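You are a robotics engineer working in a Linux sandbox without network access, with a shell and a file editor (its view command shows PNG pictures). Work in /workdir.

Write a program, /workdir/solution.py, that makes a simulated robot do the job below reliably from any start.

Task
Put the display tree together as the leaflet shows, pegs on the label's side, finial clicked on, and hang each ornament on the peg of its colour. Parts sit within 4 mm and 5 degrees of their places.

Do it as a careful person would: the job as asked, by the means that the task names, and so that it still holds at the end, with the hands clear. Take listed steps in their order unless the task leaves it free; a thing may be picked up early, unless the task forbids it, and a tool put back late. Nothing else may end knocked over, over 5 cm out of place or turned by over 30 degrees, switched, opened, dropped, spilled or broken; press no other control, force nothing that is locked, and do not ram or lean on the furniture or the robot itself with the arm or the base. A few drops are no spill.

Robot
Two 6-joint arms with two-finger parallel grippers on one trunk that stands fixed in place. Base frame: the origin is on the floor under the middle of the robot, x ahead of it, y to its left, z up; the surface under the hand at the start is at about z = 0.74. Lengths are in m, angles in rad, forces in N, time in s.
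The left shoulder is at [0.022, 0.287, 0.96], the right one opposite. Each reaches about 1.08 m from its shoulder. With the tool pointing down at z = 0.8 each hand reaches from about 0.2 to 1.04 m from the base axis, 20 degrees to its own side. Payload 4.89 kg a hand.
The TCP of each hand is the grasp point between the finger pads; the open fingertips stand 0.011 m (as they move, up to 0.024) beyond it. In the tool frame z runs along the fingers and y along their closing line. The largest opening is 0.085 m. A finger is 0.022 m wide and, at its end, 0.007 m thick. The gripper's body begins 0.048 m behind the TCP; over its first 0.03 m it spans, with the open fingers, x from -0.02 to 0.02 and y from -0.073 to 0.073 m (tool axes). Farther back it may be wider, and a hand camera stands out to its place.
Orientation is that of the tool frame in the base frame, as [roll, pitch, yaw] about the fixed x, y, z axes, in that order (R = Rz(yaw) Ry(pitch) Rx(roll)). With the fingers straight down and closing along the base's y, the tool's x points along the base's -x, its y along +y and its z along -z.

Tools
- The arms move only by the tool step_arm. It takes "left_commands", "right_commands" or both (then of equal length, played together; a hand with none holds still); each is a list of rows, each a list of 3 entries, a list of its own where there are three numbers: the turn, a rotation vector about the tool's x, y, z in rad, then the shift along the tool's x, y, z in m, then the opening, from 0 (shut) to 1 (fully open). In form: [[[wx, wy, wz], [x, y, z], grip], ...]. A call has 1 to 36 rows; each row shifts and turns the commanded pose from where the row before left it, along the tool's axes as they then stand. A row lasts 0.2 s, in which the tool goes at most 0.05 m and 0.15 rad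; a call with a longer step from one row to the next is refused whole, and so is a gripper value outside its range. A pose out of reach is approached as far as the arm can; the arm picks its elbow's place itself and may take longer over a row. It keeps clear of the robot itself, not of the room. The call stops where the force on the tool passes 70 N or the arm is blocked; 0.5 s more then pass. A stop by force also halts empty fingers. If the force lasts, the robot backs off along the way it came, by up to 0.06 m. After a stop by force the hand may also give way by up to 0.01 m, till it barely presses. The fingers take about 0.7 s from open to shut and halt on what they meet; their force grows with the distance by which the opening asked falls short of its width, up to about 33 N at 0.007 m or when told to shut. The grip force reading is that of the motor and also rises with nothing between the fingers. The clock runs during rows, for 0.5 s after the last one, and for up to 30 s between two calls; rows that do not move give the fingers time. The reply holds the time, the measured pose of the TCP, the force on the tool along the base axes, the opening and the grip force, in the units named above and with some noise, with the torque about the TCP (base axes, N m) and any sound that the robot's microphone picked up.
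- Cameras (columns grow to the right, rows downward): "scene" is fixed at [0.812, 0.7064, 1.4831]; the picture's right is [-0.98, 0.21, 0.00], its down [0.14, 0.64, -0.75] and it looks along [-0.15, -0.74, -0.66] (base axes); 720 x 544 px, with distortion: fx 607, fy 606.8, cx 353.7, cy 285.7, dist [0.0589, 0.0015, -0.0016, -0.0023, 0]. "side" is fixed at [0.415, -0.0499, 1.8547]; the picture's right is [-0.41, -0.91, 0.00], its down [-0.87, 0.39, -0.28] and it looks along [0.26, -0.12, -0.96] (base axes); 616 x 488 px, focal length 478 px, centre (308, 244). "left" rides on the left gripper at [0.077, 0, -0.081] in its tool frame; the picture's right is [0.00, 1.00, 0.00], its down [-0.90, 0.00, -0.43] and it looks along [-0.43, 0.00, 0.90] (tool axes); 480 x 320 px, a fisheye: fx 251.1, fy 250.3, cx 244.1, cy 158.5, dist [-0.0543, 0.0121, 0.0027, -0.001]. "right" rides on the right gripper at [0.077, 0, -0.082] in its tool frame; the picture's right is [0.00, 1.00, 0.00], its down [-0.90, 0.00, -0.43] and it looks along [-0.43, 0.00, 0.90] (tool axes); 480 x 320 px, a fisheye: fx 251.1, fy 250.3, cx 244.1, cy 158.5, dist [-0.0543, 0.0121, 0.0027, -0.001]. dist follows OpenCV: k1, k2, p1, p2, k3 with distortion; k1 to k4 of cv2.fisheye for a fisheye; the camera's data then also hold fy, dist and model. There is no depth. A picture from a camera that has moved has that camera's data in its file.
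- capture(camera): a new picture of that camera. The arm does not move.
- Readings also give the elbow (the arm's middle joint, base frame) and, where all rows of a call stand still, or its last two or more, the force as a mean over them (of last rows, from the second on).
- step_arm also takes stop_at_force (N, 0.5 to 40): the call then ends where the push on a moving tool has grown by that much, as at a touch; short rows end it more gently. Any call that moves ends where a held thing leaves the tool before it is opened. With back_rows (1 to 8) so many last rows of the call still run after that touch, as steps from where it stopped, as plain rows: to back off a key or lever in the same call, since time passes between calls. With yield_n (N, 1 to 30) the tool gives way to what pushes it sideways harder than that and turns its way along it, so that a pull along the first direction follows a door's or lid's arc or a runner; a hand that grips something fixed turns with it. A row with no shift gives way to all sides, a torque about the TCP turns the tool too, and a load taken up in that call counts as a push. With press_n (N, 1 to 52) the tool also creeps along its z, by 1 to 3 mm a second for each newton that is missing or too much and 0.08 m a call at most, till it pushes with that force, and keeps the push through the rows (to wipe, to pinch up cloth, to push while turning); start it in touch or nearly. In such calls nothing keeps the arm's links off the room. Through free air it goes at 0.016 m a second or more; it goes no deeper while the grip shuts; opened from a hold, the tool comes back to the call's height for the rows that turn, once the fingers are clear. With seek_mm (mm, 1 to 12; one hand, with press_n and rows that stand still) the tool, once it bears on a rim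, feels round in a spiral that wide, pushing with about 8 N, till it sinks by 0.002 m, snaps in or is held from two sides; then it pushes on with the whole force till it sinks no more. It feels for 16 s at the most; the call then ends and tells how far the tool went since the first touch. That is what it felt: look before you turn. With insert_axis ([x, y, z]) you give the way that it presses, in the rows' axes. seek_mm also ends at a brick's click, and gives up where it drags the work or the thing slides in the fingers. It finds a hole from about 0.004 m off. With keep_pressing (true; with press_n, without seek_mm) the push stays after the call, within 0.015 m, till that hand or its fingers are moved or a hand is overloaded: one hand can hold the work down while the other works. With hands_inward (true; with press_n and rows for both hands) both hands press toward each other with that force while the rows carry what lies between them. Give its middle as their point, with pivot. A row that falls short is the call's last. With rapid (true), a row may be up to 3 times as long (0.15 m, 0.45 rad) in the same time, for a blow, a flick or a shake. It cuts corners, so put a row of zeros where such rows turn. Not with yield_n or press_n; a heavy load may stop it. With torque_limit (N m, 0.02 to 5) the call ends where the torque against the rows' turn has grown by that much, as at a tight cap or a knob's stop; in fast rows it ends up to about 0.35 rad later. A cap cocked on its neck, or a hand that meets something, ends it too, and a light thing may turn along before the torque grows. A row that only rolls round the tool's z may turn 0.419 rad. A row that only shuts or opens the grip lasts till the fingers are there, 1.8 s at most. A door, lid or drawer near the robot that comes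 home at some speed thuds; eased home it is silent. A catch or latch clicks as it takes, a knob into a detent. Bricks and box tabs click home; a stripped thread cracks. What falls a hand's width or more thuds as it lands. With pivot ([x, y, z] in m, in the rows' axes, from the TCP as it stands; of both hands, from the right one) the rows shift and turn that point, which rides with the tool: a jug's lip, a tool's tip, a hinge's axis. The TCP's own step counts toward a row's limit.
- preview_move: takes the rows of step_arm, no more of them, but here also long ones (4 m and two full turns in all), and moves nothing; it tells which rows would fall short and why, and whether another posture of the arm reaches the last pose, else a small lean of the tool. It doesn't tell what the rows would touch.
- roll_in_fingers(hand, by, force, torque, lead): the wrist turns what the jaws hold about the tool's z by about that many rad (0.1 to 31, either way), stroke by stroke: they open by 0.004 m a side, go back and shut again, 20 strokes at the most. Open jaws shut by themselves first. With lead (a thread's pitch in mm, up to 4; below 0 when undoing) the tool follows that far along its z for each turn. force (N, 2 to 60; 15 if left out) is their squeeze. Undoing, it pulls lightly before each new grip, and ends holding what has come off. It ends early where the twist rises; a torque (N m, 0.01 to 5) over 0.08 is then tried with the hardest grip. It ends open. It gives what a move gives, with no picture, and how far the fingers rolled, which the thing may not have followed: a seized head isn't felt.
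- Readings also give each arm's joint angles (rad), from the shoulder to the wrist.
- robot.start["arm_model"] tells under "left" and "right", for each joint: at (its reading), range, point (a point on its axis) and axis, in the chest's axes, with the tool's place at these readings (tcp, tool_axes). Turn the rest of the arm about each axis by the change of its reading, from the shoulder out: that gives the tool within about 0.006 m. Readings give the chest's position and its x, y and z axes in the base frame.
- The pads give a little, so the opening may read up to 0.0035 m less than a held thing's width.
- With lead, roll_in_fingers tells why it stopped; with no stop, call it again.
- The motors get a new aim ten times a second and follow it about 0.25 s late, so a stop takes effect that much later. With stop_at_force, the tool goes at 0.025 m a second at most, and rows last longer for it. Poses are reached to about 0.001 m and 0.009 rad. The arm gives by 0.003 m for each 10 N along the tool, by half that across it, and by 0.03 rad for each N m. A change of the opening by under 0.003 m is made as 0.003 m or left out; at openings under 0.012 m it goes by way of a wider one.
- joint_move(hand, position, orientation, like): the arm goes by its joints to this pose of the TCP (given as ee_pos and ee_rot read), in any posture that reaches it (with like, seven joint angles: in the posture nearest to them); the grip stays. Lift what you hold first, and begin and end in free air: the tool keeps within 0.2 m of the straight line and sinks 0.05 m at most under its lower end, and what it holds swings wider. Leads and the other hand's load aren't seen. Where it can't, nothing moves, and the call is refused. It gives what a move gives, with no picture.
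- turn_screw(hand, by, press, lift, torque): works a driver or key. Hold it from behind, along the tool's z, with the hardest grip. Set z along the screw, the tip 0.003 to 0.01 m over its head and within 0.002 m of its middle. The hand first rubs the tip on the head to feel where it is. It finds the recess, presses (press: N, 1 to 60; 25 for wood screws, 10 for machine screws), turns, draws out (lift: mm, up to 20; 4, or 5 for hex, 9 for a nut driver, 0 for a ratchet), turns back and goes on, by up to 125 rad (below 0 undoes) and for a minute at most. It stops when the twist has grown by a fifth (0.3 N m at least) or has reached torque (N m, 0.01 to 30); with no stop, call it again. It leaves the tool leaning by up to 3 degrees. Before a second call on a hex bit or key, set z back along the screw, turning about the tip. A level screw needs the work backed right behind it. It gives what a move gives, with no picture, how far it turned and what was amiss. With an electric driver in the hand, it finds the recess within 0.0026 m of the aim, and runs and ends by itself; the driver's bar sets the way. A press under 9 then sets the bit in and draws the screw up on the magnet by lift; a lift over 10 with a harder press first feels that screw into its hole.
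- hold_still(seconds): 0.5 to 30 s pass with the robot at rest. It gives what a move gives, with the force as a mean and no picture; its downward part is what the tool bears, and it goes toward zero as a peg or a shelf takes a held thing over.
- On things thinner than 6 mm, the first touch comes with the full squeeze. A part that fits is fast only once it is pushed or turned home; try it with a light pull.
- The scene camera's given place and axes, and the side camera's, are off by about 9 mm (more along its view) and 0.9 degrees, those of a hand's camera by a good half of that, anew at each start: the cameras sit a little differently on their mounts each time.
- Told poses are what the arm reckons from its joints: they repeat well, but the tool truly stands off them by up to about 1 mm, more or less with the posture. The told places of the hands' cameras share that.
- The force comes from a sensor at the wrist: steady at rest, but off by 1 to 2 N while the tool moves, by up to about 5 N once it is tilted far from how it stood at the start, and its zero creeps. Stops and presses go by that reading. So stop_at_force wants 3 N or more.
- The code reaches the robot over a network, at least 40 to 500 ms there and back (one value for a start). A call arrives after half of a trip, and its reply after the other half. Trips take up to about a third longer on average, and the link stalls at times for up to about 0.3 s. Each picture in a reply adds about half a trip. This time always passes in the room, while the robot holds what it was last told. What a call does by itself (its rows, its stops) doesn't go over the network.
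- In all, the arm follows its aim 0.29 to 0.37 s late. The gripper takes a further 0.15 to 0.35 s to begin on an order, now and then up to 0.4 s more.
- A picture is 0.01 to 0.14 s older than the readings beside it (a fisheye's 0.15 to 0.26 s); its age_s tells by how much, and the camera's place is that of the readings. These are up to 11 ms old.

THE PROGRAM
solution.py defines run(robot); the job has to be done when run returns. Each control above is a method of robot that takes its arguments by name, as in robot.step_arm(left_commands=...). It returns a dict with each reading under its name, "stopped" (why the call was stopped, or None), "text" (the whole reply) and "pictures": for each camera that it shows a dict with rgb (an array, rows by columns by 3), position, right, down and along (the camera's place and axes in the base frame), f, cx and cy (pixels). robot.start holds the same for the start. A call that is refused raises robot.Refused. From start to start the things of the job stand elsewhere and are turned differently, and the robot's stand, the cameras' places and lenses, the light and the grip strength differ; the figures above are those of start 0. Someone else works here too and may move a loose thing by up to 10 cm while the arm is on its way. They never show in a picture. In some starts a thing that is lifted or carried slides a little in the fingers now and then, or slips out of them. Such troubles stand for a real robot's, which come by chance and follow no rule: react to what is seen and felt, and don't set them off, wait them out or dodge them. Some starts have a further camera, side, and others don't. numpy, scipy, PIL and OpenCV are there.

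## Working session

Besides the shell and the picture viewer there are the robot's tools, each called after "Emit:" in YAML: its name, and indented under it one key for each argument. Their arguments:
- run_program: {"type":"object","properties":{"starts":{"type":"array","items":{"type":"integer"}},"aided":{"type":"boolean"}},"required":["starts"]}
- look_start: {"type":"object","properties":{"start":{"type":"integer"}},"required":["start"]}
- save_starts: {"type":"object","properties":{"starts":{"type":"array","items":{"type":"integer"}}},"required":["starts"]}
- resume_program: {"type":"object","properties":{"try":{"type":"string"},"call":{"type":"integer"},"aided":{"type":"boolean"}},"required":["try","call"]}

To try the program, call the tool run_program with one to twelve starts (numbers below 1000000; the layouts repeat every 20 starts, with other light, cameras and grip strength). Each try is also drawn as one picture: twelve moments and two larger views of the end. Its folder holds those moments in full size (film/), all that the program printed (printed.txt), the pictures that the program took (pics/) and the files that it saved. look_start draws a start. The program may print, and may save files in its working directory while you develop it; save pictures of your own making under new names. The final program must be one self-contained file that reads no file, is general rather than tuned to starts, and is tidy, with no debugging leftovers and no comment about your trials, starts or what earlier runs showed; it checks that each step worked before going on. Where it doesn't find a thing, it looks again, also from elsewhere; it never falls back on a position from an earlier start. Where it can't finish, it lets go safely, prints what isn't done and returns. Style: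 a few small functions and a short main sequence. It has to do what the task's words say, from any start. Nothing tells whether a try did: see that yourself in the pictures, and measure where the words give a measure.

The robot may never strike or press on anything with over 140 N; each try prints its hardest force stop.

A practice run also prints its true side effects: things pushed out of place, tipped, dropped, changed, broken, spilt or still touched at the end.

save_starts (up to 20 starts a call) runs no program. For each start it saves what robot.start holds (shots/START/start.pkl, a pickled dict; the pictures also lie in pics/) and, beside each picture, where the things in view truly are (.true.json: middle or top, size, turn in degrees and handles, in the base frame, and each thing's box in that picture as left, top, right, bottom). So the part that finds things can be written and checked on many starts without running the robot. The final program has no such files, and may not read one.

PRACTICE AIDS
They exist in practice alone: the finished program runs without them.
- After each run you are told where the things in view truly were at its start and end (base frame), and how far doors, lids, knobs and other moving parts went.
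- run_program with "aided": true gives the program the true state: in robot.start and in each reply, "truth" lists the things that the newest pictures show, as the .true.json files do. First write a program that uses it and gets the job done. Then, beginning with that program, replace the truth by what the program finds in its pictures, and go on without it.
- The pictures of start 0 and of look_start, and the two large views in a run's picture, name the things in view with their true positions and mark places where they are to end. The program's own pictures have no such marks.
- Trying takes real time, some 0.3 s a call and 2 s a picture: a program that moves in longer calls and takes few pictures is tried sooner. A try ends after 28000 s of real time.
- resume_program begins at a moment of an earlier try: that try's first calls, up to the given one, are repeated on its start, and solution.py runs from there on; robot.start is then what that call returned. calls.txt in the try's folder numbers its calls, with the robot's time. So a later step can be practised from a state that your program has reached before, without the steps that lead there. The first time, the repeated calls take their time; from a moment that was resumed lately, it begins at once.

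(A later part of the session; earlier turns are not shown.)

```bash
cd /workdir; cat src/p1.py
```

```text
"""Builds the display tree and hangs its ornaments.

Poses are 4 x 4 matrices in metres, turns are in degrees, outlines of parts in millimetres.
"""
import itertools
from contextlib import suppress
from copy import copy

import cv2
import numpy as np
from scipy import fft
from scipy.ndimage import distance_transform_edt, gaussian_filter
from scipy.sparse import coo_matrix
from scipy.sparse.csgraph import dijkstra
from scipy.spatial import KDTree
from scipy.spatial.transform import Rotation

MM = 1e-3
TABLE = 0.74
OPEN = 0.085
X, Y, Z = np.eye(3)
inv = np.linalg.inv
norm = np.linalg.norm


# ---------------------------------------------------------------- poses

def pose(place=(0, 0, 0), axes=np.eye(3)):
    T = np.eye(4)
    T[:3, :3], T[:3, 3] = axes, place
    return T


def shift(x=0., y=0., z=0.):
    return pose((x, y, z))


def turn(axis, degrees):
    return pose(axes=Rotation.from_rotvec(np.radians(degrees) * axis).as_matrix())


def twist(v):
    """The pose for a shift and a rotation vector, or the poses for rows of them."""
    T = np.tile(np.eye(4), v.shape[:-1] + (1, 1))
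    T[..., :3, 3], T[..., :3, :3] = v[..., :3], Rotation.from_rotvec(v[..., 3:]).as_matrix()
    return T


def untwist(T):
    return np.r_[T[:3, 3], Rotation.from_matrix(T[:3, :3]).as_rotvec()]


def carry(T, points):
    return np.asarray(points) @ T[:3, :3].T + T[:3, 3]


def unit(v):
    return v / (norm(v, axis=-1, keepdims=True) + 1e-12)


def heading(T):
    return np.degrees(np.arctan2(T[1, 0], T[0, 0]))


def wrap(degrees):
    return (degrees + 180) % 360 - 180


def corners(low, high):
    return np.array(list(itertools.product(*zip(low, high))), float)


# ---------------------------------------------------------------- outlines: rows of point and direction

def line(a, b, gap=3.):
    a, b = np.array(a, float), np.array(b, float)
    n = max(2, round(norm(b - a) / gap))
    return np.hstack([a + (b - a) * (np.arange(n)[:, None] + 0.5) / n, np.tile(unit(b - a), (n, 1))])


def circle(centre, r, n=16, u=X, v=Y):
    a = np.arange(n)[:, None] * 2 * np.pi / n
    return np.hstack([centre + r * (np.cos(a) * u + np.sin(a) * v), np.cos(a) * v - np.sin(a) * u])


def frame(x, y, cut, gap):
    return np.vstack([line((s * (x - cut), s * y, 0), (s * (cut - x), s * y, 0), gap) for s in (1, -1)] +
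                     [line((s * x, s * (cut - y), 0), (s * x, s * (y - cut), 0), gap) for s in (1, -1)])


def rosette(radius, r, start):
    return np.vstack([circle(radius * turn(Z, start + 45 * k)[:3, 0], r, 8) for k in range(8)])


def tube(spine, r, eye):
    side = r * unit(np.cross(spine[:, 3:], spine[:, :3] - eye))
    return np.vstack([np.hstack([spine[:, :3] + s * side, spine[:, 3:]]) for s in (1, -1)])


def block(low, high, eye):
    """The edges of a box that stand against what is behind it."""
    edges = []
    for a, b in itertools.combinations(corners(low, high), 2):
        facing = np.where(a == high, eye > a, eye < a)
        if (a == b).sum() == 2 and facing[a == b].sum() == 1:
            edges.append(line(a + unit(b - a), b - unit(b - a), np.sqrt(norm(b - a)) / 3))
    return np.vstack(edges)


def foot_outline(eye):
    return np.vstack([frame(79.3, 54.3, 6, 3), rosette(41.5, 7.4, 22.5), rosette(41.5, 3.05, 22.5),
                      rosette(25.5, 2.45, 0), rosette(51.1, 1.9, 0)])


def mast_outline(eye):
    """From its lower shoulder, with the thin end toward x."""
    steps = [block((a, -h, -h), (b, h, h), eye) for a, b, h in ((-105, 0, 10), (0, 92, 7.8), (92, 108, 5.6))]
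    return np.vstack(steps + [tube(line((109, 0, 0), (117, 0, 0), 2), 3.75, eye)])


def butt_outline(eye):
    """The upper edges of the lying mast's thick end."""
    return np.vstack([line((-105, -9, 10), (-105, 9, 10), 1)] + [line((-104, y, 10), (-80, y, 10), 2) for y in (-10, 10)])


def peg(x):
    """A peg's root in its arm's frame; it points along its own -y."""
    return shift(x * MM, -0.014, -0.008) @ turn(X, -5.2)


def arm_outline(half, hole, pegs):
    """From the top of the hole, with the pegs toward -y."""
    dots = [circle(x * X, 6.25) for p in pegs for x in ([p] if p else [-16, 16])]
    dots += [circle((p + d) * X, 3.05, 8) for p in pegs if p for d in (-11.6, 11.6)]
    top = np.vstack(dots + [frame(hole, hole, 1, 1.5), frame(half, 14, 3, 5)])
    front = np.vstack([circle((p, -14, -8), 6.25, v=Z) for p in pegs] + [line((3 - half, -14, -16), (half - 3, -14, -16), 5)])
    spines = np.vstack([line(*carry(peg(p), [-0.005 * Y, -0.025 * Y]) / MM) for p in pegs])
    return lambda eye: np.vstack([top] * int(eye[2] > 10) + [front] * int(eye[1] < -50) + [tube(spines, 2.25, eye)])


def ornament_outline(eye):
    """From the middle of the face, with the ring toward x; from near by the dots and the back edge show too."""
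    back = circle(-9 * Z, 24, 64)
    detail = [rosette(17.5, 3.1, 22.5), rosette(10.8, 2.2, 0), back[back[:, :2] @ eye[:2] / 24 - 24 > 0.25 * norm(eye)]]
    return np.vstack([circle(0 * X, 24, 64), tube(circle(RING / MM, 7.85, 20), 2.1, eye)] + detail * int(norm(eye) < 220))


def finial_outline(eye):
    """From the middle of the ball."""
    u = unit(np.cross(eye, Y + 0.3 * X))
    ball, rim = circle(0 * X, 14.3, 48, u, np.cross(unit(eye), u)), circle(-17.2 * Z, 13.2, 32)
    base = np.vstack([rim[rim[:, :2] @ eye[:2] > 0], tube(line(-16 * Z, -8 * Z, 1.5), 13.2, eye)])
    return np.vstack([ball[ball[:, 2] > -5], base[norm(np.cross(base[:, :3], unit(eye)), axis=1) > 16]])


def tray_outline(x, y):
    return lambda eye: np.vstack([frame(x, y, 8, 4), frame(x - 6, y - 6, 4, 4)])


def fingers_outline(eye):
    """The pads of the open fingers, in the tool frame."""
    ends = (((-10.5, 42.6, -23), (-10.5, 42.6, 8)), ((-8, 42.6, 11.2), (8, 42.6, 11.2)), ((-8, 42.6, -26.1), (6, 42.6, -26.1)),
            ((11, 44.2, -23), (11, 44.2, 7)), ((11, 49.5, -23), (11, 49.5, 2)),
            ((11, 44.5, 8.4), (11, 48.5, 8.4)), ((11, 45, -25.8), (11, 49, -25.8)))
    pad = np.vstack([line(a, b, 1) for a, b in ends])
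    return np.vstack([pad, pad * [1, -1, 1, 1, -1, 1]])


def leaflet_outline(eye):
    """From the middle of the lower edge; the sheet leans toward y."""
    sides = [line((x, 0, 0), (x, 30, 60)) for x in (-210, 210)]
    return np.vstack(sides + [line((-210, 0, 0), (210, 0, 0), 5)])


def slab(low, high, gap=6.):
    """Points that fill a box."""
    lines = [np.linspace(a, b, int(np.ceil((b - a) / gap)) + 1) for a, b in zip(low, high)]
    return np.array(list(itertools.product(*lines)))


class Thing:
    """A thing's looks and shape, its pose as last seen, and whether it is on the tree.

    Its origin lies `rest` mm over the table. Its paint shows at a share `cover` of the points `on`, and not at those `off`.
    `body` is its points for keeping clear of it, `turns` the headings to try for it, `width` its width in the fingers,
    `blocked` the closing lines of the grasps that have met something.
    """

    def __init__(self, name, outline, rest=0, paint=None, on=None, off=None, body=(), turns=(0,), width=0, cover=0.6):
        self.name, self.outline, self.rest, self.paint, self.cover = name, outline, rest * MM, paint, cover
        self.patches = [(rows[:, :3] * MM, sign / len(rows)) for sign, rows in ((1, on), (-1, off)) if rows is not None]
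        self.body = np.vstack([np.zeros((0, 3))] + [rows[:, :3] for rows in body]) * MM
        self.turns, self.width, self.pose, self.mounted, self.blocked = turns, width * MM, None, False, []

    def edges(self, T, eye):
        rows = self.outline(carry(inv(T), eye) / MM)
        return rows[:, :3] * MM, rows[:, 3:]


RING = np.array([33, 0, -4.5]) * MM
PEGS = {'long arm': dict(green=129, yellow=43, orange=-43, red=-129), 'short arm': dict(pink=86, purple=0, blue=-86)}
STICKS = ('mast', *PEGS)
HUES = dict(green=116, yellow=50, orange=24, red=1, pink=335, purple=271, blue=225)
SATURATIONS = dict(green=0.48, yellow=0.68, orange=0.68, red=0.62, pink=0.37, purple=0.4, blue=0.57)


def make_things():
    """A paint is a hue, its spread, a range of saturation and a range of brightness."""
    bright, middle, all_round, across = (0.3, 9), np.zeros(3), range(0, 360, 3), range(-110, -69, 2)
    wood, brown, black = (40, 14, (0.22, 0.6), bright), (22, 16, (0.22, 0.8), (-1, 0.8)), (0, 999, (-1, 9), (-1, 0.5))
    gold, white = (46, 10, (0.48, 9), bright), (0, 999, (-1, 0.24), (0.6, 9))
    paints = {name: (hue, 13 if hue < 60 or hue > 340 else 24, (0.45 if hue < 60 else 0.22, 9), bright) for name, hue in HUES.items()}
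    mast_ends = np.vstack([line(-102 * X, -85 * X), line(90 * X, 107 * X)])
    round_mast = np.vstack([circle(centre, 3) for centre in (-115 * X, 127 * X, (112, 12, 0), (112, -12, 0))])
    things = [
        Thing('foot', foot_outline, 30, black, frame(72, 52, 0, 3), None, [slab((-85, -60, 0), (85, 60, 0))], range(0, 180, 5)),
        Thing('mast', mast_outline, 15, brown, mast_ends, round_mast, [slab((-105, -10, -10), (118, 10, 10), 10)], all_round, 20, 1),
        Thing('finial', finial_outline, 19, gold, circle(middle, 9), circle(middle, 21),
              [circle(middle, 14), circle(10 * Z, 10), circle(14 * Z, 3), circle(-17 * Z, 13)], [0], 28),
        Thing('leaflet', leaflet_outline, 0, white, line((-210, 10, 20), (210, 10, 20)), line((-210, -15, 0), (210, -15, 0)),
              [carry(turn(X, -27), slab((-210, 0, 0), (210, 0, 300), 12))], across)]
    for name, half, hole, colour, dot in (('long arm', 150, 8, 'yellow', 43), ('short arm', 107, 5.8, 'blue', -86)):
        body = [slab((-half, -14, 0), (half, 14, 0))] + [slab((x, -46, -4), (x, -14, -4)) for x in PEGS[name].values()]
        outline = arm_outline(half, hole, PEGS[name].values())
        things.append(Thing(name, outline, 21, paints[colour], circle(dot * X, 3), None, body, all_round, 28))
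    for name, half in (('stick tray', 120), ('ornament tray', 110)):
        rim = [frame(165, half, 0, 4), frame(159, half - 6, 0, 4)]
        things.append(Thing(name, tray_outline(165, half), 9, wood, frame(162, half - 3, 0, 4), frame(153, half - 12, 0, 4), rim, across))
    for name, paint in paints.items():
        body = [circle(middle, r, 2 * r) for r in (24, 16, 6)] + [circle(RING / MM, 10)]
        things.append(Thing(name, ornament_outline, 12, paint, circle(middle, 21.5, 48), None, body, range(0, 360, 10), 48))
    return {thing.name: thing for thing in things}


# ---------------------------------------------------------------- seeing

UNITS = np.repeat([MM, np.radians(1)], 3)
SCATTER = np.vstack([np.zeros(6), np.random.default_rng(0).triangular(-2.2, 0, 2.2, (8000, 6))])


def sample(image, uv):
    uv = uv.astype(np.float32)
    return cv2.remap(image, uv[..., 0], uv[..., 1], cv2.INTER_LINEAR)


def fingertip(width):
    """How far the fingertips stand beyond the TCP."""
    return np.interp(width, [0.019, 0.028, 0.047, 0.064, 0.085], [0.0245, 0.0239, 0.0216, 0.0182, 0.0111])


class View:
    """A picture of a hand's fisheye camera; `clear` marks the pixels that the fingers leave free."""

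    def __init__(self, picture, tool, width, camera):
        self.pose, self.lens = tool @ camera, picture
        self.rgb = cv2.GaussianBlur(picture['rgb'].astype(np.float32) / 255, (0, 0), 0.6)
        self.lab = cv2.cvtColor(self.rgb, cv2.COLOR_RGB2Lab)
        self.clear = np.zeros(self.rgb.shape[:2], np.uint8)
        cv2.circle(self.clear, (round(picture['cx']), round(picture['cy'])), 240, 1, -1)
        self.clear[:4], self.clear[-4:], self.clear[:, :4], self.clear[:, -4:] = 0, 0, 0, 0
        tip, gap = fingertip(width), width / 2 - 0.0005
        pad = corners((-0.012, gap, tip - 0.04), (0.012, gap + 0.009, tip + 0.001))
        link = corners((-0.014, gap + 0.004, tip - 0.055), (0.014, gap + 0.024, tip - 0.02))
        knuckle = np.vstack([link - 0.012 * Z, corners((-0.02, 0.01, -0.075), (0.02, 0.068, -0.055))])
        for part, side in itertools.product((pad, link, knuckle), (1, -1)):
            hull = cv2.convexHull(np.round(self.pixels(carry(tool, part * [1, side, 1]))).astype(np.int32))
            cv2.fillConvexPoly(self.clear, hull, 0)

    def project(self, q):
        lens, r = self.lens, np.hypot(q[..., 0], q[..., 1]) + 1e-12
        a = np.minimum(np.arctan2(r, q[..., 2]), 1.4)
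        s = a * np.polyval(list(lens['dist'])[::-1] + [1], a * a) / r
        return np.stack([lens['cx'] + lens['f'] * s * q[..., 0], lens['cy'] + lens['fy'] * s * q[..., 1]], -1)

    def pixels(self, points):
        return self.project(carry(inv(self.pose), points))

    def shows(self, uv):
        return sample(self.clear, uv[None])[0] > 0


def nearest_edges(view, uv, normal, reach):
    """How far along each normal the likeliest edge lies, and how plain it is."""
    s = np.arange(-reach - 1, reach + 1.1, 0.5)
    path, along = uv[:, None] + s[:, None] * normal[:, None], normal[:, None, ::-1] * [1, -1]
    profile = sum(sample(view.lab, path + k * along) for k in (-1, 0, 1)) / 3
    slope, s = norm(profile[:, 2:] - profile[:, :-2], axis=-1), s[1:-1]
    peak = (slope[:, 1:-1] >= slope[:, :-2]) & (slope[:, 1:-1] > slope[:, 2:])
    k = 1 + np.argmax(peak * np.sqrt(slope[:, 1:-1]) * np.exp(-0.5 * (s[1:-1] / reach) ** 2), 1)
    a, b, c = (slope[np.arange(len(k)), k + d] for d in (-1, 0, 1))
    offset = s[k] + np.clip(0.25 * (a - c) / np.minimum(a - 2 * b + c, -1e-6), -0.5, 0.5)
    return offset, peak.any(1) * np.clip(b / 4, 0, 1) ** 2


def edge_terms(view, thing, T, sigma, reach):
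    points, directions = thing.edges(T, view.pose[:3, 3])
    uv = view.pixels(carry(T, points))
    normal = unit(view.pixels(carry(T, points + 1e-4 * directions)) - uv)[:, ::-1] * [1, -1]
    slopes = [((view.pixels(carry(T @ twist(d), points)) - uv) * normal).sum(1) * 1e3 for d in np.diag(sigma) * 1e-3]
    return np.column_stack(slopes + [*nearest_edges(view, uv, normal, reach)])[view.shows(uv)]


def fit(views, thing, T, doubt, x=np.zeros(6)):
    """Fits the outline to the edges near T, whose doubt is in mm and degrees along its own axes; begins x doubts off.

    Returns the pose and its quality: the share of the outline that lies on edges, less a little for a long way from T.
    """
    sigma = doubt * UNITS
    for reach in (4, 3, 3, 2, 2, 1.5):
        terms = np.vstack([edge_terms(view, thing, T @ twist(x * sigma), sigma, reach) for view in views])
        J, offset, plain, d = terms[:, :6], terms[:, 6], terms[:, 7], np.zeros(6)
        for _ in range(6):
            weight = plain / (1 + ((offset - J @ d) / (0.25 * reach)) ** 2) ** 2
            d = np.linalg.solve(J.T @ (J * weight[:, None]) + np.eye(6), J.T @ (weight * offset) - x)
        x = x + d
    return T @ twist(x * sigma), plain @ (np.abs(offset - J @ d) < 0.8) / max(len(plain), 40) - 0.015 * x @ x


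def likeness(view, paint):
    hue, spread, saturation, brightness = paint
    h, s, v = np.moveaxis(cv2.cvtColor(view.rgb, cv2.COLOR_RGB2HSV), -1, 0)
    v = v / np.percentile(v[view.clear > 0], 75)
    within = [np.clip(np.minimum(c - low, high - c) / 0.1 + 0.5, 0, 1) for c, (low, high) in ((s, saturation), (v, brightness))]
    return (np.exp(-0.5 * (wrap(h - hue) / spread) ** 4) * within[0] * within[1] * view.clear).astype(np.float32)


def edge_field(lab, faint):
    """For each pixel, the plainness of its edge and twice the angle of its normal, as a complex number."""
    g = np.gradient(lab, axis=0) + 1j * np.gradient(lab, axis=1)
    return ((g * g).sum(-1) / ((np.abs(g) ** 2).sum(-1) + faint)).astype(np.complex64)


def spot(view, thing, T, span, turns, others=()):
    """Searches T's plane within span, but not where others lie, for the thing's outline and paint.

    Returns the best pose and its score.
    """
    eye, cell = carry(inv(T), view.pose[:3, 3]), (2.5 if span > 0.05 else 2) * MM
    n = fft.next_fast_len(int(2 * (span + norm(thing.edges(T, view.pose[:3, 3])[0], axis=1).max()) / cell) + 16)
    grid = np.dstack([*(np.mgrid[:n, :n] - n // 2) * cell, np.zeros((n, n))])
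    uv = view.pixels(carry(T, grid))
    edges = edge_field(sample(view.lab, uv), 6) * cv2.erode(sample(view.clear, uv), np.ones((3, 3)))
    edges = fft.fft2(gaussian_filter(edges, 0.7) - gaussian_filter(edges, 4))
    painted = fft.fft2(sample(likeness(view, thing.paint), uv))

    def flat(points):
        return (eye + (points - eye) * eye[2] / (eye[2] - points[:, 2:]))[:, :2] @ [1, 1j] / cell

    def match(image, where, weights):
        kernel, at = np.zeros((n, n), np.complex64), np.round(where)
        np.add.at(kernel, (at.real.astype(int) % n, at.imag.astype(int) % n), weights)
        return fft.ifft2(image * fft.fft2(kernel).conj()).real

    best, allowed = (T, 0), (np.abs(grid) <= span).all(-1)
    for place in others:
        allowed &= norm(carry(T, grid) - place, axis=-1) > 0.03
    for spin in (turn(Z, degrees) for degrees in turns):
        points, directions = (carry(spin, rows) for rows in thing.edges(T @ spin, view.pose[:3, 3]))
        along = np.exp(2j * np.angle(flat(points + 1e-4 * directions) - flat(points)))
        paint = sum(match(painted, flat(carry(spin, patch)), weight) for patch, weight in thing.patches)
        score = match(edges, flat(points), -along / len(points)) * np.clip(paint / thing.cover, 0, 1) * allowed
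        k = np.unravel_index(score.argmax(), score.shape)
        if score[k] > best[1]:
            best = T @ shift(*grid[k]) @ spin, score[k]
    return best


def likeliest(views, thing, poses):
    """The indices of the first pose and of those of the many others that lie best on edges."""
    score = 0
    for view in views:
        points, directions = (rows[::2] for rows in thing.edges(poses[0], view.pose[:3, 3]))
        along = (view.pixels(carry(poses[0], points + 1e-4 * directions)) - view.pixels(carry(poses[0], points))) @ [1j, 1]
        edges = gaussian_filter(edge_field(view.lab, 2) * view.clear, 1.5)
        uv = view.pixels(points @ poses[:, :3, :3].transpose(0, 2, 1) + poses[:, None, :3, 3])
        score += ((sample(edges.real, uv) + 1j * sample(edges.imag, uv)) @ -np.exp(-2j * np.angle(along))).real
    return [0, *np.argsort(-score)[:8]]


def best_of(fits):
    return max(fits, key=lambda found: found[1])


def search(views, thing, poses, doubt):
    """The best fit near any of the poses."""
    return best_of(fit(views, thing, poses[k], doubt) for k in likeliest(views, thing, poses))


def refit(views, thing, T, doubt):
    """The best fit within twice the doubt of T."""
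    return best_of(fit(views, thing, T, doubt, SCATTER[k]) for k in likeliest(views, thing, T @ twist(SCATTER * doubt * UNITS)))


def find_camera(pictures, tool):
    """The camera's pose in the tool frame, from where it sees the open fingers; `tool` goes with the last picture."""
    axes = Rotation.from_matrix(np.column_stack([pictures[-1][axis] for axis in ('right', 'down', 'along')]))
    told = inv(tool) @ pose(pictures[-1]['position'], axes.as_matrix())
    views = [View(picture, np.eye(4), OPEN, told) for picture in pictures]
    for view in views:
        view.clear[:] = 1
    offsets = sorted(itertools.product(np.arange(-18, 19, 1.5) * MM, repeat=3), key=norm)
    fingers = search(views, Thing('fingers', fingers_outline), np.array([*map(pose, offsets)]), (2, 2, 2, 0.3, 0.3, 0.3))[0]
    return inv(fingers) @ told
```

```bash
cd /workdir; cat src/p2.py; cat dev/hooks.py; cat build.sh
```

```text
# ---------------------------------------------------------------- moving

STRETCH = 0.805


class Missed(Exception):
    """A step has not worked."""


def need(condition, complaint):
    if not condition:
        raise Missed(complaint)


def hand_at(point, bearing=0., tilt=0., spin=0.):
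    """The tool pose that leans by `tilt` from straight down toward `bearing`; with no spin its camera trails."""
    return shift(*point) @ turn(Z, bearing) @ turn(Y, 180 - tilt) @ turn(Z, spin)


def apart(A, B):
    """The distance and the angle between two poses."""
    v = untwist(inv(A) @ B)
    return norm(v[:3]), np.degrees(norm(v[3:]))


def near(A, B, distance, degrees):
    return np.all(np.less(apart(A, B), (distance, degrees)))


def at_height(T, z):
    return shift(z=z - T[2, 3]) @ T


def raised(T, z):
    return at_height(T, max(z, T[2, 3]))


def steps_through(poses, step, degrees=8):
    """The poses, with as many between them as keeps each step within the length and the angle."""
    path = poses[:1]
    for a, b in zip(poses, poses[1:]):
        n = int(1 + np.max(np.divide(apart(a, b), (step, degrees))))
        spin, way = untwist(inv(a) @ b) * [0, 0, 0, 1, 1, 1], b[:3, 3] - a[:3, 3]
        path += [pose(way * s) @ a @ twist(spin * s) for s in np.arange(1, n + 1) / n]
    return path


class Hand:
    """One arm: `at` is its measured pose and `aim` the commanded one; its wrist stays to the left of `fence`.

    `hold` is the pose of the thing `held` in the tool frame, and `span` the opening that it was gripped with.
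    """

    def __init__(self, robot, name):
        self.robot, self.name, self.side = robot, name, 1 if name == 'left' else -1
        self.read(robot.start)
        self.aim, self.grip, self.fence = self.at, 1., -1.
        self.camera = self.held = self.hold = self.span = None

    def read(self, reply):
        self.at = pose(reply[self.name + '_ee_pos'], Rotation.from_euler('xyz', reply[self.name + '_ee_rot']).as_matrix())
        self.width, self.force = reply[self.name + '_gripper_width'], np.array(reply[self.name + '_wrist_force'])
        self.reply = reply

    def wrist(self, T):
        """The last joint's angle for a tool pose, and how far the arm has to stretch for it."""
        centre = carry(T, -0.242 * Z) - [0.06, 0.42 * self.side, 0.96]
        swing = np.arctan2(centre[1], centre[0]) + self.side * np.arcsin(0.134 / np.hypot(*centre[:2]))
        normal = np.array([-np.sin(swing), np.cos(swing), 0])
        cross = unit(np.cross(T[:3, 2], normal))
        roll = np.degrees(np.arctan2(-cross @ T[:3, 1], -cross @ T[:3, 0]))
        return roll, norm(centre - 0.1 * cross + self.side * 0.134 * normal)

    def reaches(self, T):
        roll, stretch = self.wrist(T)
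        return abs(roll) < 170 and stretch < STRETCH and carry(T, -0.242 * Z)[1] > self.fence

    def drawn_in(self, T):
        """The pose, moved toward the robot as far as the arm's length demands."""
        poses = (shift(-0.01 * k) @ T for k in range(15))
        return next((P for P in poses if self.wrist(P)[1] < STRETCH), T)

    def rolled(self, place, z, like):
        """The tool pose at a place and along z that has the last joint at the angle `like`."""
        x = unit(np.cross(Y, z))
        T = pose(place, np.column_stack([x, np.cross(unit(z), x), unit(z)]))
        return T @ turn(Z, self.wrist(T)[0] - like)

    def move(self, *goals, step=0.04, rest=2, **options):
        """Goes straight through the goals, at most `step` a row. Returns whether nothing stopped it."""
        path = steps_through([self.aim, *goals], step)[1:]
        for first in range(0, max(len(path), 1), 28):
            leg = steps_through([self.aim] + path[first:first + 28], 1.1 * step, 8.3)
            leg += leg[-1:] * rest
            if len(leg) > 37:
                return False
            steps = [untwist(inv(a) @ b) for a, b in zip(leg, leg[1:])]
            rows = [[v[3:].tolist(), v[:3].tolist(), self.grip] for v in steps]
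            self.read(self.robot.step_arm(**{self.name + '_commands': rows}, **options))
            self.aim = leg[-1] if near(leg[-1], self.at, 2.5 * MM, 1.2) and not self.reply['stopped'] else self.at
            if self.reply['stopped']:
                return False
        return True

    def way(self, *poses):
        """A path by way of the poses that keeps the last joint within its range."""
        path = []
        for ends in zip(poses, poses[1:]):
            a, b = (np.r_[T[:3, 3], T[:3, 2], self.wrist(T)[0]] for T in ends)
            n = int(1 + max(norm((b - a)[:3]) / 0.035, (60 * norm((b - a)[3:6]) + abs(b - a)[6]) / 7))
            path += [self.rolled(v[:3], v[3:6], v[6]) for v in np.linspace(a, b, n + 1)[1:]]
        return path

    def go(self, *goals):
        """Goes through free air by way of the goals."""
        went = self.move(*self.way(self.aim, *goals))
        if went and not near(self.at, goals[-1], 2.5 * MM, 1.2):
            went = self.move(goals[-1])
        need(went and near(self.at, goals[-1], 5 * MM, 3), 'the %s hand did not get through' % self.name)

    def fly(self, goal, height):
        """Rises, crosses over at the height or above, and comes down."""
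        self.go(self.drawn_in(raised(self.aim, height)), self.drawn_in(raised(goal, height)), goal)

    def settle(self, goal):
        """Makes a short move as exactly as the arm can."""
        for _ in range(4):
            self.move(goal, step=0.01, rest=1)
            if apart(self.at, goal)[0] < 0.7 * MM:
                break
            self.aim = pose(self.at[:3, 3], self.aim[:3, :3])

    def touch(self, goal, force=5, step=4 * MM):
        """Goes to the goal unless it meets something. Returns whether it got there."""
        return self.move(goal, step=step, stop_at_force=force)

    def fingers(self, width):
        self.grip = float(width / OPEN)
        self.move(rest=6)

    def picture(self):
        return self.robot.capture(camera=self.name)['pictures'][self.name]

    def look(self):
        return View(self.picture(), self.at, self.width, self.camera)


def obstacles(things, *skip):
    return np.vstack([carry(thing.pose, thing.body) for thing in things.values() if thing.pose is not None and thing not in skip])


def room(points, T, width):
    """The distance of each point from the hand at T, with its fingers that far apart."""
    p, gap, tip = carry(inv(T), points) / MM, width / 2 / MM, fingertip(width) / MM
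    p[:, 1] = np.abs(p[:, 1])
    boxes = np.array([((-11, gap - 4, tip - 37), (11, gap + 8, tip)), ((-14, gap, tip - 67), (14, gap + 24, tip - 20)),
                      ((-20, 0, -78), (20, 68, -45)), ((-55, 0, -200), (38, 45, -75)), ((38, 0, -115), (102, 25, -70)),
                      ((-60, 0, -310), (60, 60, -170))])
    beyond = np.maximum(boxes[:, 0] - p[:, None], p[:, None] - boxes[:, 1])
    return (norm(np.maximum(beyond, 0), axis=-1) + np.minimum(beyond.max(-1), 0)).min(-1) * MM


import pickle, time
LOG = open('log.txt', 'w')
TRUTH, COUNT = {}, [0]
def log(*a): print(*a, file=LOG, flush=True)
def fmt(T): return "[%.1f %.1f %.1f|%.1f %.1f %.1f]" % (*T[:3, 3]*1e3, *Rotation.from_matrix(T[:3, :3]).as_euler('ZYX', degrees=True))
def rel(A, B):
    v = untwist(inv(A)@B); return "(%.1f %.1f %.1f|%.1f %.1f %.1f)" % (*v[:3]*1e3, *np.degrees(v[3:]))
def true(name):
    key = {'foot': 'tree foot', 'mast': 'stepped mast', 'long arm': 'long peg arm', 'short arm': 'short peg arm', 'finial': 'gold finial'}.get(name, name if 'tray' in name or name == 'leaflet' else name+' ornament')
    t = TRUTH.get(key)
    return '' if t is None else 'TRUE %s yaw %s tilt %s z %s' % (t['centre'], t.get('yaw'), t.get('tilt'), t.get('foot_top_z'))
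_move, _look, _fit, _spot, _step = Hand.move, Hand.look, fit, spot, [0]
def move(self, *goals, **kw):
    ok = _move(self, *goals, **kw); r = self.reply
    extra = [l[:150] for l in r['text'].split('\n') if not l.startswith(('left_', 'right_', 'chest', 'time', 'truth', 'stops so far')) and 'joints allow' not in l]
    log('%5.0f %s' % (r['time'], self.name[0]), fmt(self.at), 'off', rel(goals[-1], self.at) if goals else '', 'F', self.force.tolist(), 'w %.1f' % (self.width*1e3), 'roll %.0f' % np.degrees(r[self.name+'_joint angles'][-1]), *extra)
    return ok
def picture(self):
    r = self.robot.capture(camera=self.name); TRUTH.clear(); TRUTH.update({t['name']: t for t in r.get('truth', [])})
    COUNT[0] += 1; p = dict(r['pictures'][self.name]); p['n'] = COUNT[0]
    pickle.dump(dict(picture=p, tool=self.at, width=self.width, camera=self.camera, truth=dict(TRUTH), hand=self.name), open('v%03d.pkl' % COUNT[0], 'wb'))
    return p
FITS, QUIET, _refit = [], [], refit
def refit(views, thing, T, doubt):
    QUIET.append(1); P, q = _refit(views, thing, T, doubt); QUIET.pop()
    return noted(views, thing, T, doubt, P, q)
def fit(views, thing, T, doubt, *x): return noted(views, thing, T, doubt, *_fit(views, thing, T, doubt, *x))
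def noted(views, thing, T, doubt, P, q):
    if thing.name != 'fingers' and not QUIET:
        n = views[-1].lens['n']; FITS.append((n, thing.name, T, P, q, doubt)); pickle.dump(FITS, open('fits.pkl', 'wb'))
        log('      fit v%d' % n, thing.name, fmt(P), 'moved', rel(T, P), 'q %.2f' % q, true(thing.name) if n == COUNT[0] else '')
    return P, q
def spot(view, thing, T, *a, **k):
    P, s = _spot(view, thing, T, *a, **k)
    if s > 0.1 or abs(T[2, 2]) < .5: log(('      spot v%d' if T[2, 2] > .5 else '      hung v%d') % view.lens['n'], thing.name, fmt(P), 's %.2f' % s)
    return P, s
Hand.move, Hand.picture = move, picture
_attempt, _need = attempt, need
def attempt(step, hand, other, things, *more):
    log('==', step.__name__, *[t.name for t in more]); ok = _attempt(step, hand, other, things, *more)
    pickle.dump({k: t.pose for k, t in things.items()}, open('poses_%s.pkl' % step.__name__, 'wb')); return ok
def need(condition, complaint):
    if not condition: log('!!', complaint)
    _need(condition, complaint)
_tumbled = tumbled
def tumbled(views, thing, T, q):
    QUIET.append(1); P = _tumbled(views, thing, T, q); QUIET.pop()
    if P is not None: log('      TUMBLED', thing.name, fmt(P), np.round(P[:3, 2], 2), true(thing.name))
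    return P
_label = label_shows
def label_shows(view, T):
    m, e = (np.median(sample(view.rgb, view.pixels(carry(T, slab(*box, 2) * MM))[None])) for box in (((-45, -60, -20), (45, -60, -10)), ((62, -60, -20), (72, -60, -10))))
    log('      label ratio %.2f' % (m/e), fmt(T), true('foot')); return _label(view, T)
_search = search
def search(views, thing, poses, doubt):
    QUIET.append(1); P, q = _search(views, thing, poses, doubt); QUIET.pop()
    return noted(views, thing, poses[0], doubt, P, q)
#!/bin/bash
cd /workdir; cat "$@" > solution.py; python3 -c "import ast;ast.parse(open('/workdir/solution.py').read())" && wc -l solution.py
```

```bash
cd /workdir; ls runs | tail -20; awk '/== click_finial/{f=1} f' runs/029_start52/log.txt | cut -c1-220 | tail -80; sed -n 316,340p src/p3.py
```

```text
025_start71
026_start100
026_start101
026_start102
026_start103
027_start25
027_start61
027_start62
027_start63
027_start64
027_start66
027_start69
027_start71
028_start21
028_start28
028_start36
029_start43
029_start47
029_start52
029_start58
 1131 l [759.5 180.4 1050.1|-180.0 0.2 -179.9] off (0.5 0.4 -0.1|0.1 -0.2 -0.0) F [0.2, 0.5, -0.6] w 85.2 roll 8
 1134 l [769.6 -39.2 1050.6|-179.9 9.8 179.9] off (0.3 0.8 -0.7|-0.1 0.2 -0.1) F [-0.8, 1.6, -0.9] w 85.2 roll 25
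 1137 l [599.6 -39.7 1050.5|-179.8 0.1 180.0] off (0.4 0.3 -0.5|-0.0 -0.1 -0.2) F [-0.1, 1.0, -0.7] w 85.2 roll 30
      spot v121 foot [650.0 -47.5 770.0|175.0 0.0 0.0] s 0.12
 1140 l [719.6 -79.1 1050.4|-179.8 0.1 180.0] off (0.4 0.9 -0.4|-0.0 -0.1 -0.2) F [-0.3, 0.4, -0.2] w 85.2 roll 28
 1143 l [549.9 -79.8 1050.4|-179.8 0.1 180.0] off (0.1 0.2 -0.4|-0.0 -0.1 -0.2) F [0.3, 0.5, -0.5] w 85.2 roll 35
      spot v123 foot [652.5 -47.5 770.0|175.0 0.0 0.0] s 0.10
 1146 l [602.2 29.7 1050.3|-179.8 0.1 180.0] off (0.1 0.4 -0.3|-0.0 -0.1 -0.2) F [-0.7, 0.4, -0.4] w 85.2 roll 24
      spot v124 finial [599.8 31.8 759.0|0.0 0.0 0.0] s 0.60
      fit v124 finial [600.8 30.0 759.2|-0.0 -0.0 -0.0] moved (1.0 -1.8 0.2|-0.0 -0.0 -0.0) q 0.68 TRUE [0.602, 0.031, 0.761] yaw -32.0 tilt 40 z [0.736, 0.785]
 1153 l [600.3 42.1 830.5|-89.9 -44.9 179.9] off (-0.6 0.5 -0.6|-0.0 -0.1 -0.1) F [-1.3, 0.7, 1.5] w 37.6 roll 101
      fit v125 finial [602.5 29.3 762.2|-0.0 -0.0 -0.0] moved (1.7 -0.7 3.1|-0.0 -0.0 0.0) q 0.75 TRUE [0.602, 0.031, 0.761] yaw -32.0 tilt 40 z [0.736, 0.785]
 1156 l [602.7 41.9 789.0|-89.9 -44.9 180.0] off (-0.6 -0.2 -1.2|0.0 -0.1 -0.1) F [-1.4, 0.4, 1.6] w 37.6 roll 101
      fit v126 finial [602.4 29.6 762.1|-0.0 -0.0 -0.0] moved (-0.0 0.3 -0.1|0.0 0.0 -0.0) q 0.74 TRUE [0.602, 0.031, 0.761] yaw -32.0 tilt 40 z [0.736, 0.785]
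 1159 l [602.7 42.1 773.5|-89.9 -44.9 180.0] off (-0.7 -0.3 -0.9|0.0 -0.1 -0.1) F [-1.1, 0.7, 1.1] w 37.6 roll 101
 1161 l [602.7 42.1 773.7|-89.9 -44.9 180.0] off  F [-1.0, 0.9, 1.7] w 28.3 roll 101
 1163 l [602.5 42.1 813.8|-89.9 -44.9 180.0] off (-0.5 -0.1 -1.1|0.0 -0.1 -0.1) F [-0.3, 0.5, 0.8] w 28.3 roll 101
 1166 l [653.6 4.9 1012.7|-89.9 -44.9 180.0] off (-0.6 0.1 -0.6|0.0 -0.1 -0.1) F [-0.5, 0.7, 1.1] w 28.3 roll 105
      fit v127 finial [653.6 -7.5 1001.1|0.1 0.0 -0.0] moved (-0.1 0.0 0.0|0.0 0.0 -0.0) q 0.51 TRUE [0.654, -0.006, 1.0] yaw -32.0 tilt 41 z [0.975, 1.025]
      fit v127 finial [653.5 -7.5 1001.2|0.1 0.0 -0.0] moved (-0.1 0.1 0.1|0.0 0.0 0.0) q 0.49 TRUE [0.654, -0.006, 1.0] yaw -32.0 tilt 41 z [0.975, 1.025]
      fit v127 short arm [653.8 -49.7 959.2|-3.8 0.1 0.9] moved (0.2 -1.3 0.5|0.5 -0.1 -0.0) q 0.73 TRUE [0.653, -0.064, 0.95] yaw -4.0 tilt 3 z [0.941, 0.96]
 1168 l [653.6 -36.5 1008.3|-89.9 -44.9 180.0] off (-0.4 0.2 -0.7|0.0 -0.1 -0.1) F [-1.3, 0.6, 1.1] w 28.3 roll 109
 1169 l [653.6 -36.4 1008.3|-89.9 -44.9 180.0] off (-0.6 0.2 -0.6|0.0 -0.1 -0.1) F [-1.4, 0.8, 1.2] w 28.3 roll 109
 1170 l [652.7 -37.5 1008.2|-89.9 -44.9 180.0] off (0.1 1.1 0.2|0.0 -0.1 -0.1) F [-1.5, 0.8, 1.2] w 28.3 roll 110
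 1171 l [654.7 -37.0 1008.4|-89.9 -44.9 180.0] off (-0.1 -0.9 -0.3|0.0 -0.1 -0.1) F [-1.0, 1.1, 0.8] w 28.3 roll 109
 1172 l [654.2 -38.0 1008.4|-89.9 -44.9 180.0] off (0.6 -0.4 0.4|0.0 -0.1 -0.1) F [-0.7, 1.0, 1.1] w 28.3 roll 110
 1174 l [653.7 -37.7 1004.9|-89.9 -44.9 179.9] off (16.4 0.1 -15.8|-0.0 -0.1 -0.1) F [-1.1, 0.6, 2.2] w 28.3 roll 110 stopped in row 5 (left hand): the force on the tool changed by as much as was asked; the commanded pos
 1175 l [653.8 -37.6 1008.8|-89.9 -44.9 180.0] off (-0.5 -0.3 -0.3|0.0 -0.1 -0.1) F [-0.9, 1.3, 0.7] w 28.3 roll 110
 1177 l [653.4 -37.8 1004.9|-90.0 -45.1 -179.9] off (15.8 0.1 -16.3|0.1 0.1 0.0) F [-1.4, 0.6, 1.7] w 28.3 roll 109 stopped in row 5 (left hand): the force on the tool changed by as much as was asked; the commanded pose 
 1178 l [654.7 -37.4 1009.1|-90.0 -45.1 -179.9] off (0.3 -0.2 0.1|0.1 0.1 0.0) F [-1.0, 1.2, 1.0] w 28.3 roll 109
 1180 l [654.5 -37.1 1005.0|-90.0 -45.1 -179.9] off (16.1 0.0 -16.2|0.1 0.1 0.0) F [-1.3, 1.0, 2.6] w 28.3 roll 109 stopped in row 5 (left hand): the force on the tool changed by as much as was asked; the commanded pose 
 1181 l [653.0 -36.2 1008.8|-90.0 -45.1 -179.9] off (-0.0 0.1 0.3|0.1 0.1 0.0) F [-0.8, 1.5, 1.3] w 28.3 roll 109
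 1183 l [652.8 -36.3 1004.7|-90.0 -45.1 -179.9] off (16.2 0.3 -15.7|0.1 0.1 0.0) F [-1.5, 1.0, 2.1] w 28.3 roll 109 stopped in row 5 (left hand): the force on the tool changed by as much as was asked; the commanded pose 
 1184 l [654.4 -39.5 1009.1|-90.0 -45.1 -179.9] off (0.2 -0.4 -0.4|0.1 0.1 0.0) F [-0.8, 1.2, 1.0] w 28.3 roll 110
 1186 l [654.3 -39.4 1004.8|-90.0 -45.1 -179.9] off (15.9 -0.3 -16.2|0.1 0.1 0.0) F [-1.5, 0.4, 1.8] w 28.3 roll 110 stopped in row 5 (left hand): the force on the tool changed by as much as was asked; the commanded pose
 1187 l [655.2 -35.0 1009.2|-90.1 -44.8 179.5] off (0.3 -0.8 -0.3|-0.6 -0.2 0.1) F [-1.0, 0.6, 1.0] w 28.3 roll 109
 1188 l [653.8 -35.4 1008.1|-90.1 -44.8 179.5] off (-0.2 0.6 0.8|-0.6 -0.2 0.1) F [-1.0, 0.6, 1.2] w 28.3 roll 109
 1189 l [654.5 -34.3 1008.8|-90.1 -44.8 179.5] off (-0.5 -0.1 -0.5|-0.6 -0.2 0.1) F [-1.5, 1.0, 0.4] w 28.3 roll 108
 1190 l [654.7 -35.7 1009.1|-90.1 -44.8 179.5] off (0.7 -0.3 0.3|-0.6 -0.2 0.1) F [-1.2, 1.1, 0.4] w 28.3 roll 109
 1192 l [654.4 -34.9 1004.9|-90.1 -44.8 179.4] off (16.0 0.0 -16.2|-0.7 -0.2 0.1) F [-1.6, 0.8, 1.7] w 28.3 roll 109 stopped in row 5 (left hand): the force on the tool changed by as much as was asked; the commanded pose
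 1193 l [652.2 -38.1 1008.6|-90.0 -45.1 -179.9] off (-0.1 0.4 0.2|0.1 0.1 0.0) F [-1.6, 0.6, 0.7] w 28.3 roll 110
 1195 l [652.3 -38.3 1005.1|-90.0 -45.1 180.0] off (16.4 0.3 -16.0|-0.0 0.1 0.0) F [-1.6, 0.8, 1.5] w 28.3 roll 110 stopped in row 5 (left hand): the force on the tool changed by as much as was asked; the commanded pose 
 1196 l [655.5 -38.8 1009.0|-90.0 -45.1 -179.9] off (-0.0 -0.5 0.1|0.1 0.1 0.0) F [-0.9, 1.4, 0.0] w 28.3 roll 110
 1197 l [655.3 -38.9 1004.7|-90.0 -45.1 180.0] off (16.1 -0.3 -15.8|-0.0 0.1 0.0) F [-0.9, 1.0, 2.2] w 28.3 roll 110 stopped in row 4 (left hand): the force on the tool changed by as much as was asked; the commanded pose
 1198 l [653.2 -33.9 1008.9|-89.7 -44.6 -179.6] off (-0.0 0.1 -0.3|0.6 -0.4 -0.2) F [-0.7, 1.2, 1.0] w 28.3 roll 110
 1201 l [653.4 -33.7 996.4|-89.7 -44.7 -179.6] off (9.8 -0.1 -10.3|0.6 -0.3 -0.2) F [-1.4, 1.7, 1.8] w 28.3 roll 110 stopped in row 10 (left hand): the force on the tool changed by as much as was asked; the commanded pos
 1202 l [652.9 -40.1 1000.5|-90.0 -45.0 -180.0] off (-0.2 0.4 -0.5|0.0 0.0 0.0) F [-0.6, 2.3, 1.3] w 28.3 roll 110
 1203 l [653.3 -40.4 1000.3|-90.0 -45.0 -180.0] off (12.7 -0.0 -13.0|0.0 0.0 0.0) F [-0.7, 2.3, 1.5] w 28.3 roll 110 stopped in row 3 (left hand): the force on the tool changed by as much as was asked; the commanded pose
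 1205 l [654.6 -36.1 1004.9|-90.0 -45.1 -179.9] off (0.7 0.7 -0.1|0.1 0.1 0.0) F [-1.2, 1.1, 0.6] w 28.3 roll 109
 1206 l [655.9 -35.9 1003.5|-90.0 -45.1 -180.0] off (-0.4 -0.6 0.7|0.0 0.1 0.0) F [-1.9, 0.9, -0.1] w 28.3 roll 109
 1207 l [655.1 -35.4 1004.6|-90.0 -45.1 -180.0] off (0.0 0.2 -0.4|0.0 0.1 0.0) F [-1.3, 0.8, 0.4] w 28.3 roll 109
 1209 l [655.2 -35.1 997.6|-90.0 -45.0 -180.0] off (10.5 0.1 -11.3|0.0 -0.0 0.0) F [-1.3, 1.4, 0.9] w 28.3 roll 109 stopped in row 6 (left hand): the force on the tool changed by as much as was asked; the commanded pose 
 1210 l [652.5 -36.8 1001.6|-90.4 -45.1 -179.9] off (0.5 -0.3 0.5|-0.2 0.1 0.3) F [-0.8, 1.0, 0.9] w 28.3 roll 109
 1211 l [651.7 -36.1 1001.7|-90.5 -45.1 -179.9] off (0.1 0.5 -0.1|-0.3 0.1 0.4) F [-0.9, 0.9, 0.7] w 28.3 roll 109
 1213 l [652.4 -35.0 995.6|-90.5 -45.0 -179.9] off (8.8 -0.2 -10.3|-0.3 -0.0 0.4) F [-1.7, 2.1, 1.7] w 28.3 roll 109 stopped in row 6 (left hand): the force on the tool changed by as much as was asked; the commanded pose
 1217 l [654.4 -35.4 988.0|-90.2 -45.6 -179.6] off (4.2 -0.6 -6.9|0.3 0.6 0.1) F [-1.2, 6.2, 17.5] w 27.9 roll 109
 1220 l [653.3 -37.0 988.2|-89.9 -44.3 179.9] off (-5.8 0.5 5.4|-0.0 -0.7 -0.1) F [-1.0, 4.0, 1.8] w 27.9 roll 109 stopped in row 10 (left hand): the force on the tool changed by as much as was asked; the commanded pose 
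 1222 l [653.7 -36.5 988.2|-89.9 -44.4 179.9] off (2.3 0.1 -3.4|-0.0 -0.6 -0.1) F [-1.1, 3.8, 1.9] w 27.9 roll 109 stopped in row 4 (left hand): the force on the tool changed by as much as was asked; the commanded pose n
 1224 l [653.8 -37.8 988.3|-89.6 -44.8 179.6] off  F [-0.6, 0.7, 0.9] w 44.5 roll 110 heard: thud
 1225 l [652.8 4.6 1030.7|-89.6 -44.8 179.6] off (0.4 0.9 0.9|-0.1 0.4 -0.2) F [-1.0, 0.4, 1.0] w 44.5 roll 105
== look_over long arm
 1232 l [379.3 419.9 1126.4|-180.0 0.3 -179.5] off (0.7 -0.1 3.6|0.5 -0.3 -0.0) F [-0.7, 0.8, -0.7] w 44.5 roll -25
 1233 l [380.5 419.6 1129.6|-180.0 -0.2 -179.8] off (-0.5 -0.4 0.4|0.2 0.2 -0.0) F [-0.3, 1.7, -0.9] w 44.5 roll -25
 1238 r [658.1 -93.5 968.2|-93.7 9.8 179.8] off (0.1 0.0 1.1|-0.2 0.2 -0.2) F [-0.4, -0.5, 0.8] w 85.2 roll -72
 1242 r [653.7 -147.4 929.6|-94.1 39.9 179.6] off (0.3 0.8 0.9|-0.2 0.1 0.2) F [-0.9, -0.6, 2.6] w 85.2 roll -87
      fit v129 foot [653.7 -47.9 769.6|-3.6 -0.0 -0.1] moved (0.2 -0.7 0.0|-0.0 -0.0 0.2) q 0.65 TRUE [0.654, -0.048, 0.755] yaw -4.0 tilt 0 z [0.74, 0.77]
      fit v129 long arm [653.3 -50.9 868.4|-3.5 0.1 0.4] moved (-0.0 -3.0 0.1|0.5 0.1 0.3) q 0.65 TRUE [0.653, -0.066, 0.861] yaw -4.0 tilt 2 z [0.851, 0.87]
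      hung v129 green [777.9 -92.1 824.7|-75.6 -89.5 162.0] s 0.48
      hung v129 yellow [694.1 -86.9 824.9|-75.6 -89.5 162.0] s 0.47
      hung v129 orange [608.3 -81.6 825.2|-9.6 -85.8 96.0] s 0.47
      hung v129 red [524.4 -76.5 825.4|-9.6 -85.8 96.0] s 0.37
== look_over short arm
 1248 r [658.8 -95.1 1059.4|-93.5 10.0 179.6] off (-0.1 -0.3 0.7|-0.4 -0.0 -0.1) F [-0.8, -0.6, 0.2] w 85.2 roll -73
 1251 r [654.9 -149.7 1020.7|-93.7 39.8 179.7] off (0.4 0.1 0.4|-0.3 0.2 0.0) F [-0.5, 0.0, 2.7] w 85.2 roll -88
      fit v131 foot [653.6 -47.5 769.6|-3.6 -0.0 -0.1] moved (-0.2 0.4 0.0|-0.0 0.0 -0.0) q 0.64 TRUE [0.654, -0.048, 0.755] yaw -4.0 tilt 0 z [0.74, 0.77]
      fit v131 short arm [653.4 -53.6 958.6|-3.5 0.0 -0.5] moved (-0.1 -3.9 -0.6|-0.4 0.1 0.2) q 0.76 TRUE [0.653, -0.069, 0.951] yaw -4.0 tilt 2 z [0.942, 0.96]
      hung v131 pink [735.2 -92.7 915.7|3.8 -85.9 82.7] s 0.30
      hung v131 purple [651.4 -87.6 915.8|169.1 -86.0 -82.6] s 0.29
      hung v131 blue [565.5 -82.5 913.8|82.1 -89.5 4.5] s 0.31
 1257 r [380.3 -419.7 1131.8|-179.9 -0.2 -179.8] off (-0.3 0.3 -1.8|0.2 0.2 -0.1) F [0.2, 0.0, -0.8] w 85.2 roll -25
def work_place(things):
    """Where both hands can work on the tree: beside the stick tray, short of the leaflet, label to the right."""
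    leaflet = carry(things['leaflet'].pose, [0.21 * X, -0.21 * X])[:, 0].min()
    return shift(min(leaflet - 0.2, 0.77), things['stick tray'].pose[1, 3] - 0.25, TABLE + 0.03)


def foot_route(things):
    """The foot's poses on its roomiest way to the work place, in steps of 1 cm or 10 degrees."""
    foot, goal, cell = things['foot'].pose, work_place(things), 2 * MM
    points = obstacles(things, things['foot'], things['mast'])
    edge = carry(things['stick tray'].pose, things['stick tray'].body)[:, 0].min() - 0.02
    free = np.ones((700, 700), bool)
    free[:int(edge / cell)] = False
    free[tuple(np.clip((points[points[:, 2] < TABLE + 0.04, :2].T + [[0], [0.7]]) / cell, 0, 699).astype(int))] = False
    grid = np.mgrid[-36:17, -24:21, :36]
    places, headings = foot[:2, 3] @ [1, 1j] + 0.01 * (grid[0] + 1j * grid[1]), heading(foot) + 10 * grid[2]
    rim = places[..., None] + np.exp(1j * np.radians(headings))[..., None] * (frame(85, 60, 0, 10)[:, :2] @ [MM, 1j * MM])
    gaps = distance_transform_edt(free)[(rim.real / cell).astype(int), ((rim.imag + 0.7) / cell).astype(int)].min(-1) * cell
    outside = 100 * np.maximum(places.real - 0.9, 0) + 1e5 * np.maximum(edge + 0.07 - places.real, 0)
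    nodes, edges = np.arange(gaps.size).reshape(gaps.shape), []
    for step in [(1, 0, 0), (0, 1, 0), (1, 1, 0), (1, -1, 0), (0, 0, 1)]:
        ends = np.roll(nodes, step, (0, 1, 2))
        gap = np.minimum(gaps, gaps.flat[ends]) - WOBBLE * step[2]
        cost = norm(np.multiply(step, (1, 1, 4))) * (1 + 30 * np.exp(-gap / 0.005) + outside)
        edges.append(np.array([cost, nodes, ends])[:, np.abs(places - places.flat[ends]) < 0.02])
```

```bash
cd /workdir; for d in runs/025_start* runs/027_start*; do echo -n "$d: "; awk '/== click_finial/{f=1} /== look_over/{f=0} f' $d/log.txt | grep -o "heard: .*" | tr '\n' ';'; echo; done; awk '/== click_finial/{f=1} /== look_over/{f=0} f' runs/027_start61/log.txt | cut -c1-200 | tail -14
```

```text
runs/025_start25: 
runs/025_start61: heard: thud;
runs/025_start62: 
runs/025_start63: 
runs/025_start64: 
runs/025_start67: 
runs/025_start68: heard: snap;
runs/025_start71: 
runs/027_start25: 
runs/027_start61: heard: thud;
runs/027_start62: 
runs/027_start63: 
runs/027_start64: 
runs/027_start66: heard: snap;
runs/027_start69: heard: snap;
runs/027_start71: 
 1004 l [686.4 2.9 1049.4|179.9 0.0 179.8] off  F [-0.3, -0.9, -0.6] w 85.3 roll 23
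 1006 l [686.4 2.9 1049.4|179.9 0.0 179.8] off  F [0.1, -1.1, -0.4] w 85.3 roll 23
 1008 l [689.4 -5.8 1049.4|179.9 0.0 179.8] off (1.7 -0.2 0.6|-0.2 -0.0 0.1) F [1.1, -0.1, -1.0] w 85.3 roll 24
      spot v109 finial [691.1 -3.1 759.0|0.0 0.0 0.0] s 0.54
      fit v109 finial [691.5 -4.8 759.1|-0.0 -0.0 0.0] moved (0.4 -1.7 0.1|0.0 -0.0 -0.0) q 0.38 TRUE [0.684, 0.0, 0.784] yaw 28.0 tilt 87 z [0.764, 0.805]
!! the finial is out of reach
 1010 l [689.4 -5.8 1049.4|179.9 0.0 179.8] off  F [0.9, -0.3, -0.8] w 85.3 roll 24
 1012 l [689.4 -5.8 1049.4|179.9 0.0 179.8] off  F [0.6, -0.3, -1.1] w 85.3 roll 24
 1014 l [690.3 -4.7 1049.5|179.9 0.0 179.8] off (1.2 0.1 0.5|-0.2 -0.0 0.1) F [-0.2, -0.4, -0.3] w 85.3 roll 24
      spot v110 finial [691.5 -4.8 759.0|0.0 0.0 0.0] s 0.53
      fit v110 finial [691.7 -4.9 759.1|-0.0 -0.0 0.0] moved (0.2 -0.2 0.1|0.0 -0.0 -0.0) q 0.42 TRUE [0.684, 0.0, 0.784] yaw 28.0 tilt 87 z [0.764, 0.805]
!! the finial is out of reach
 1016 l [690.3 -4.7 1049.5|179.9 0.0 179.8] off  F [0.0, -0.2, -0.3] w 85.3 roll 24
 1018 l [690.3 -4.7 1049.5|179.9 0.0 179.8] off  F [-0.1, -0.3, -0.1] w 85.3 roll 24
```

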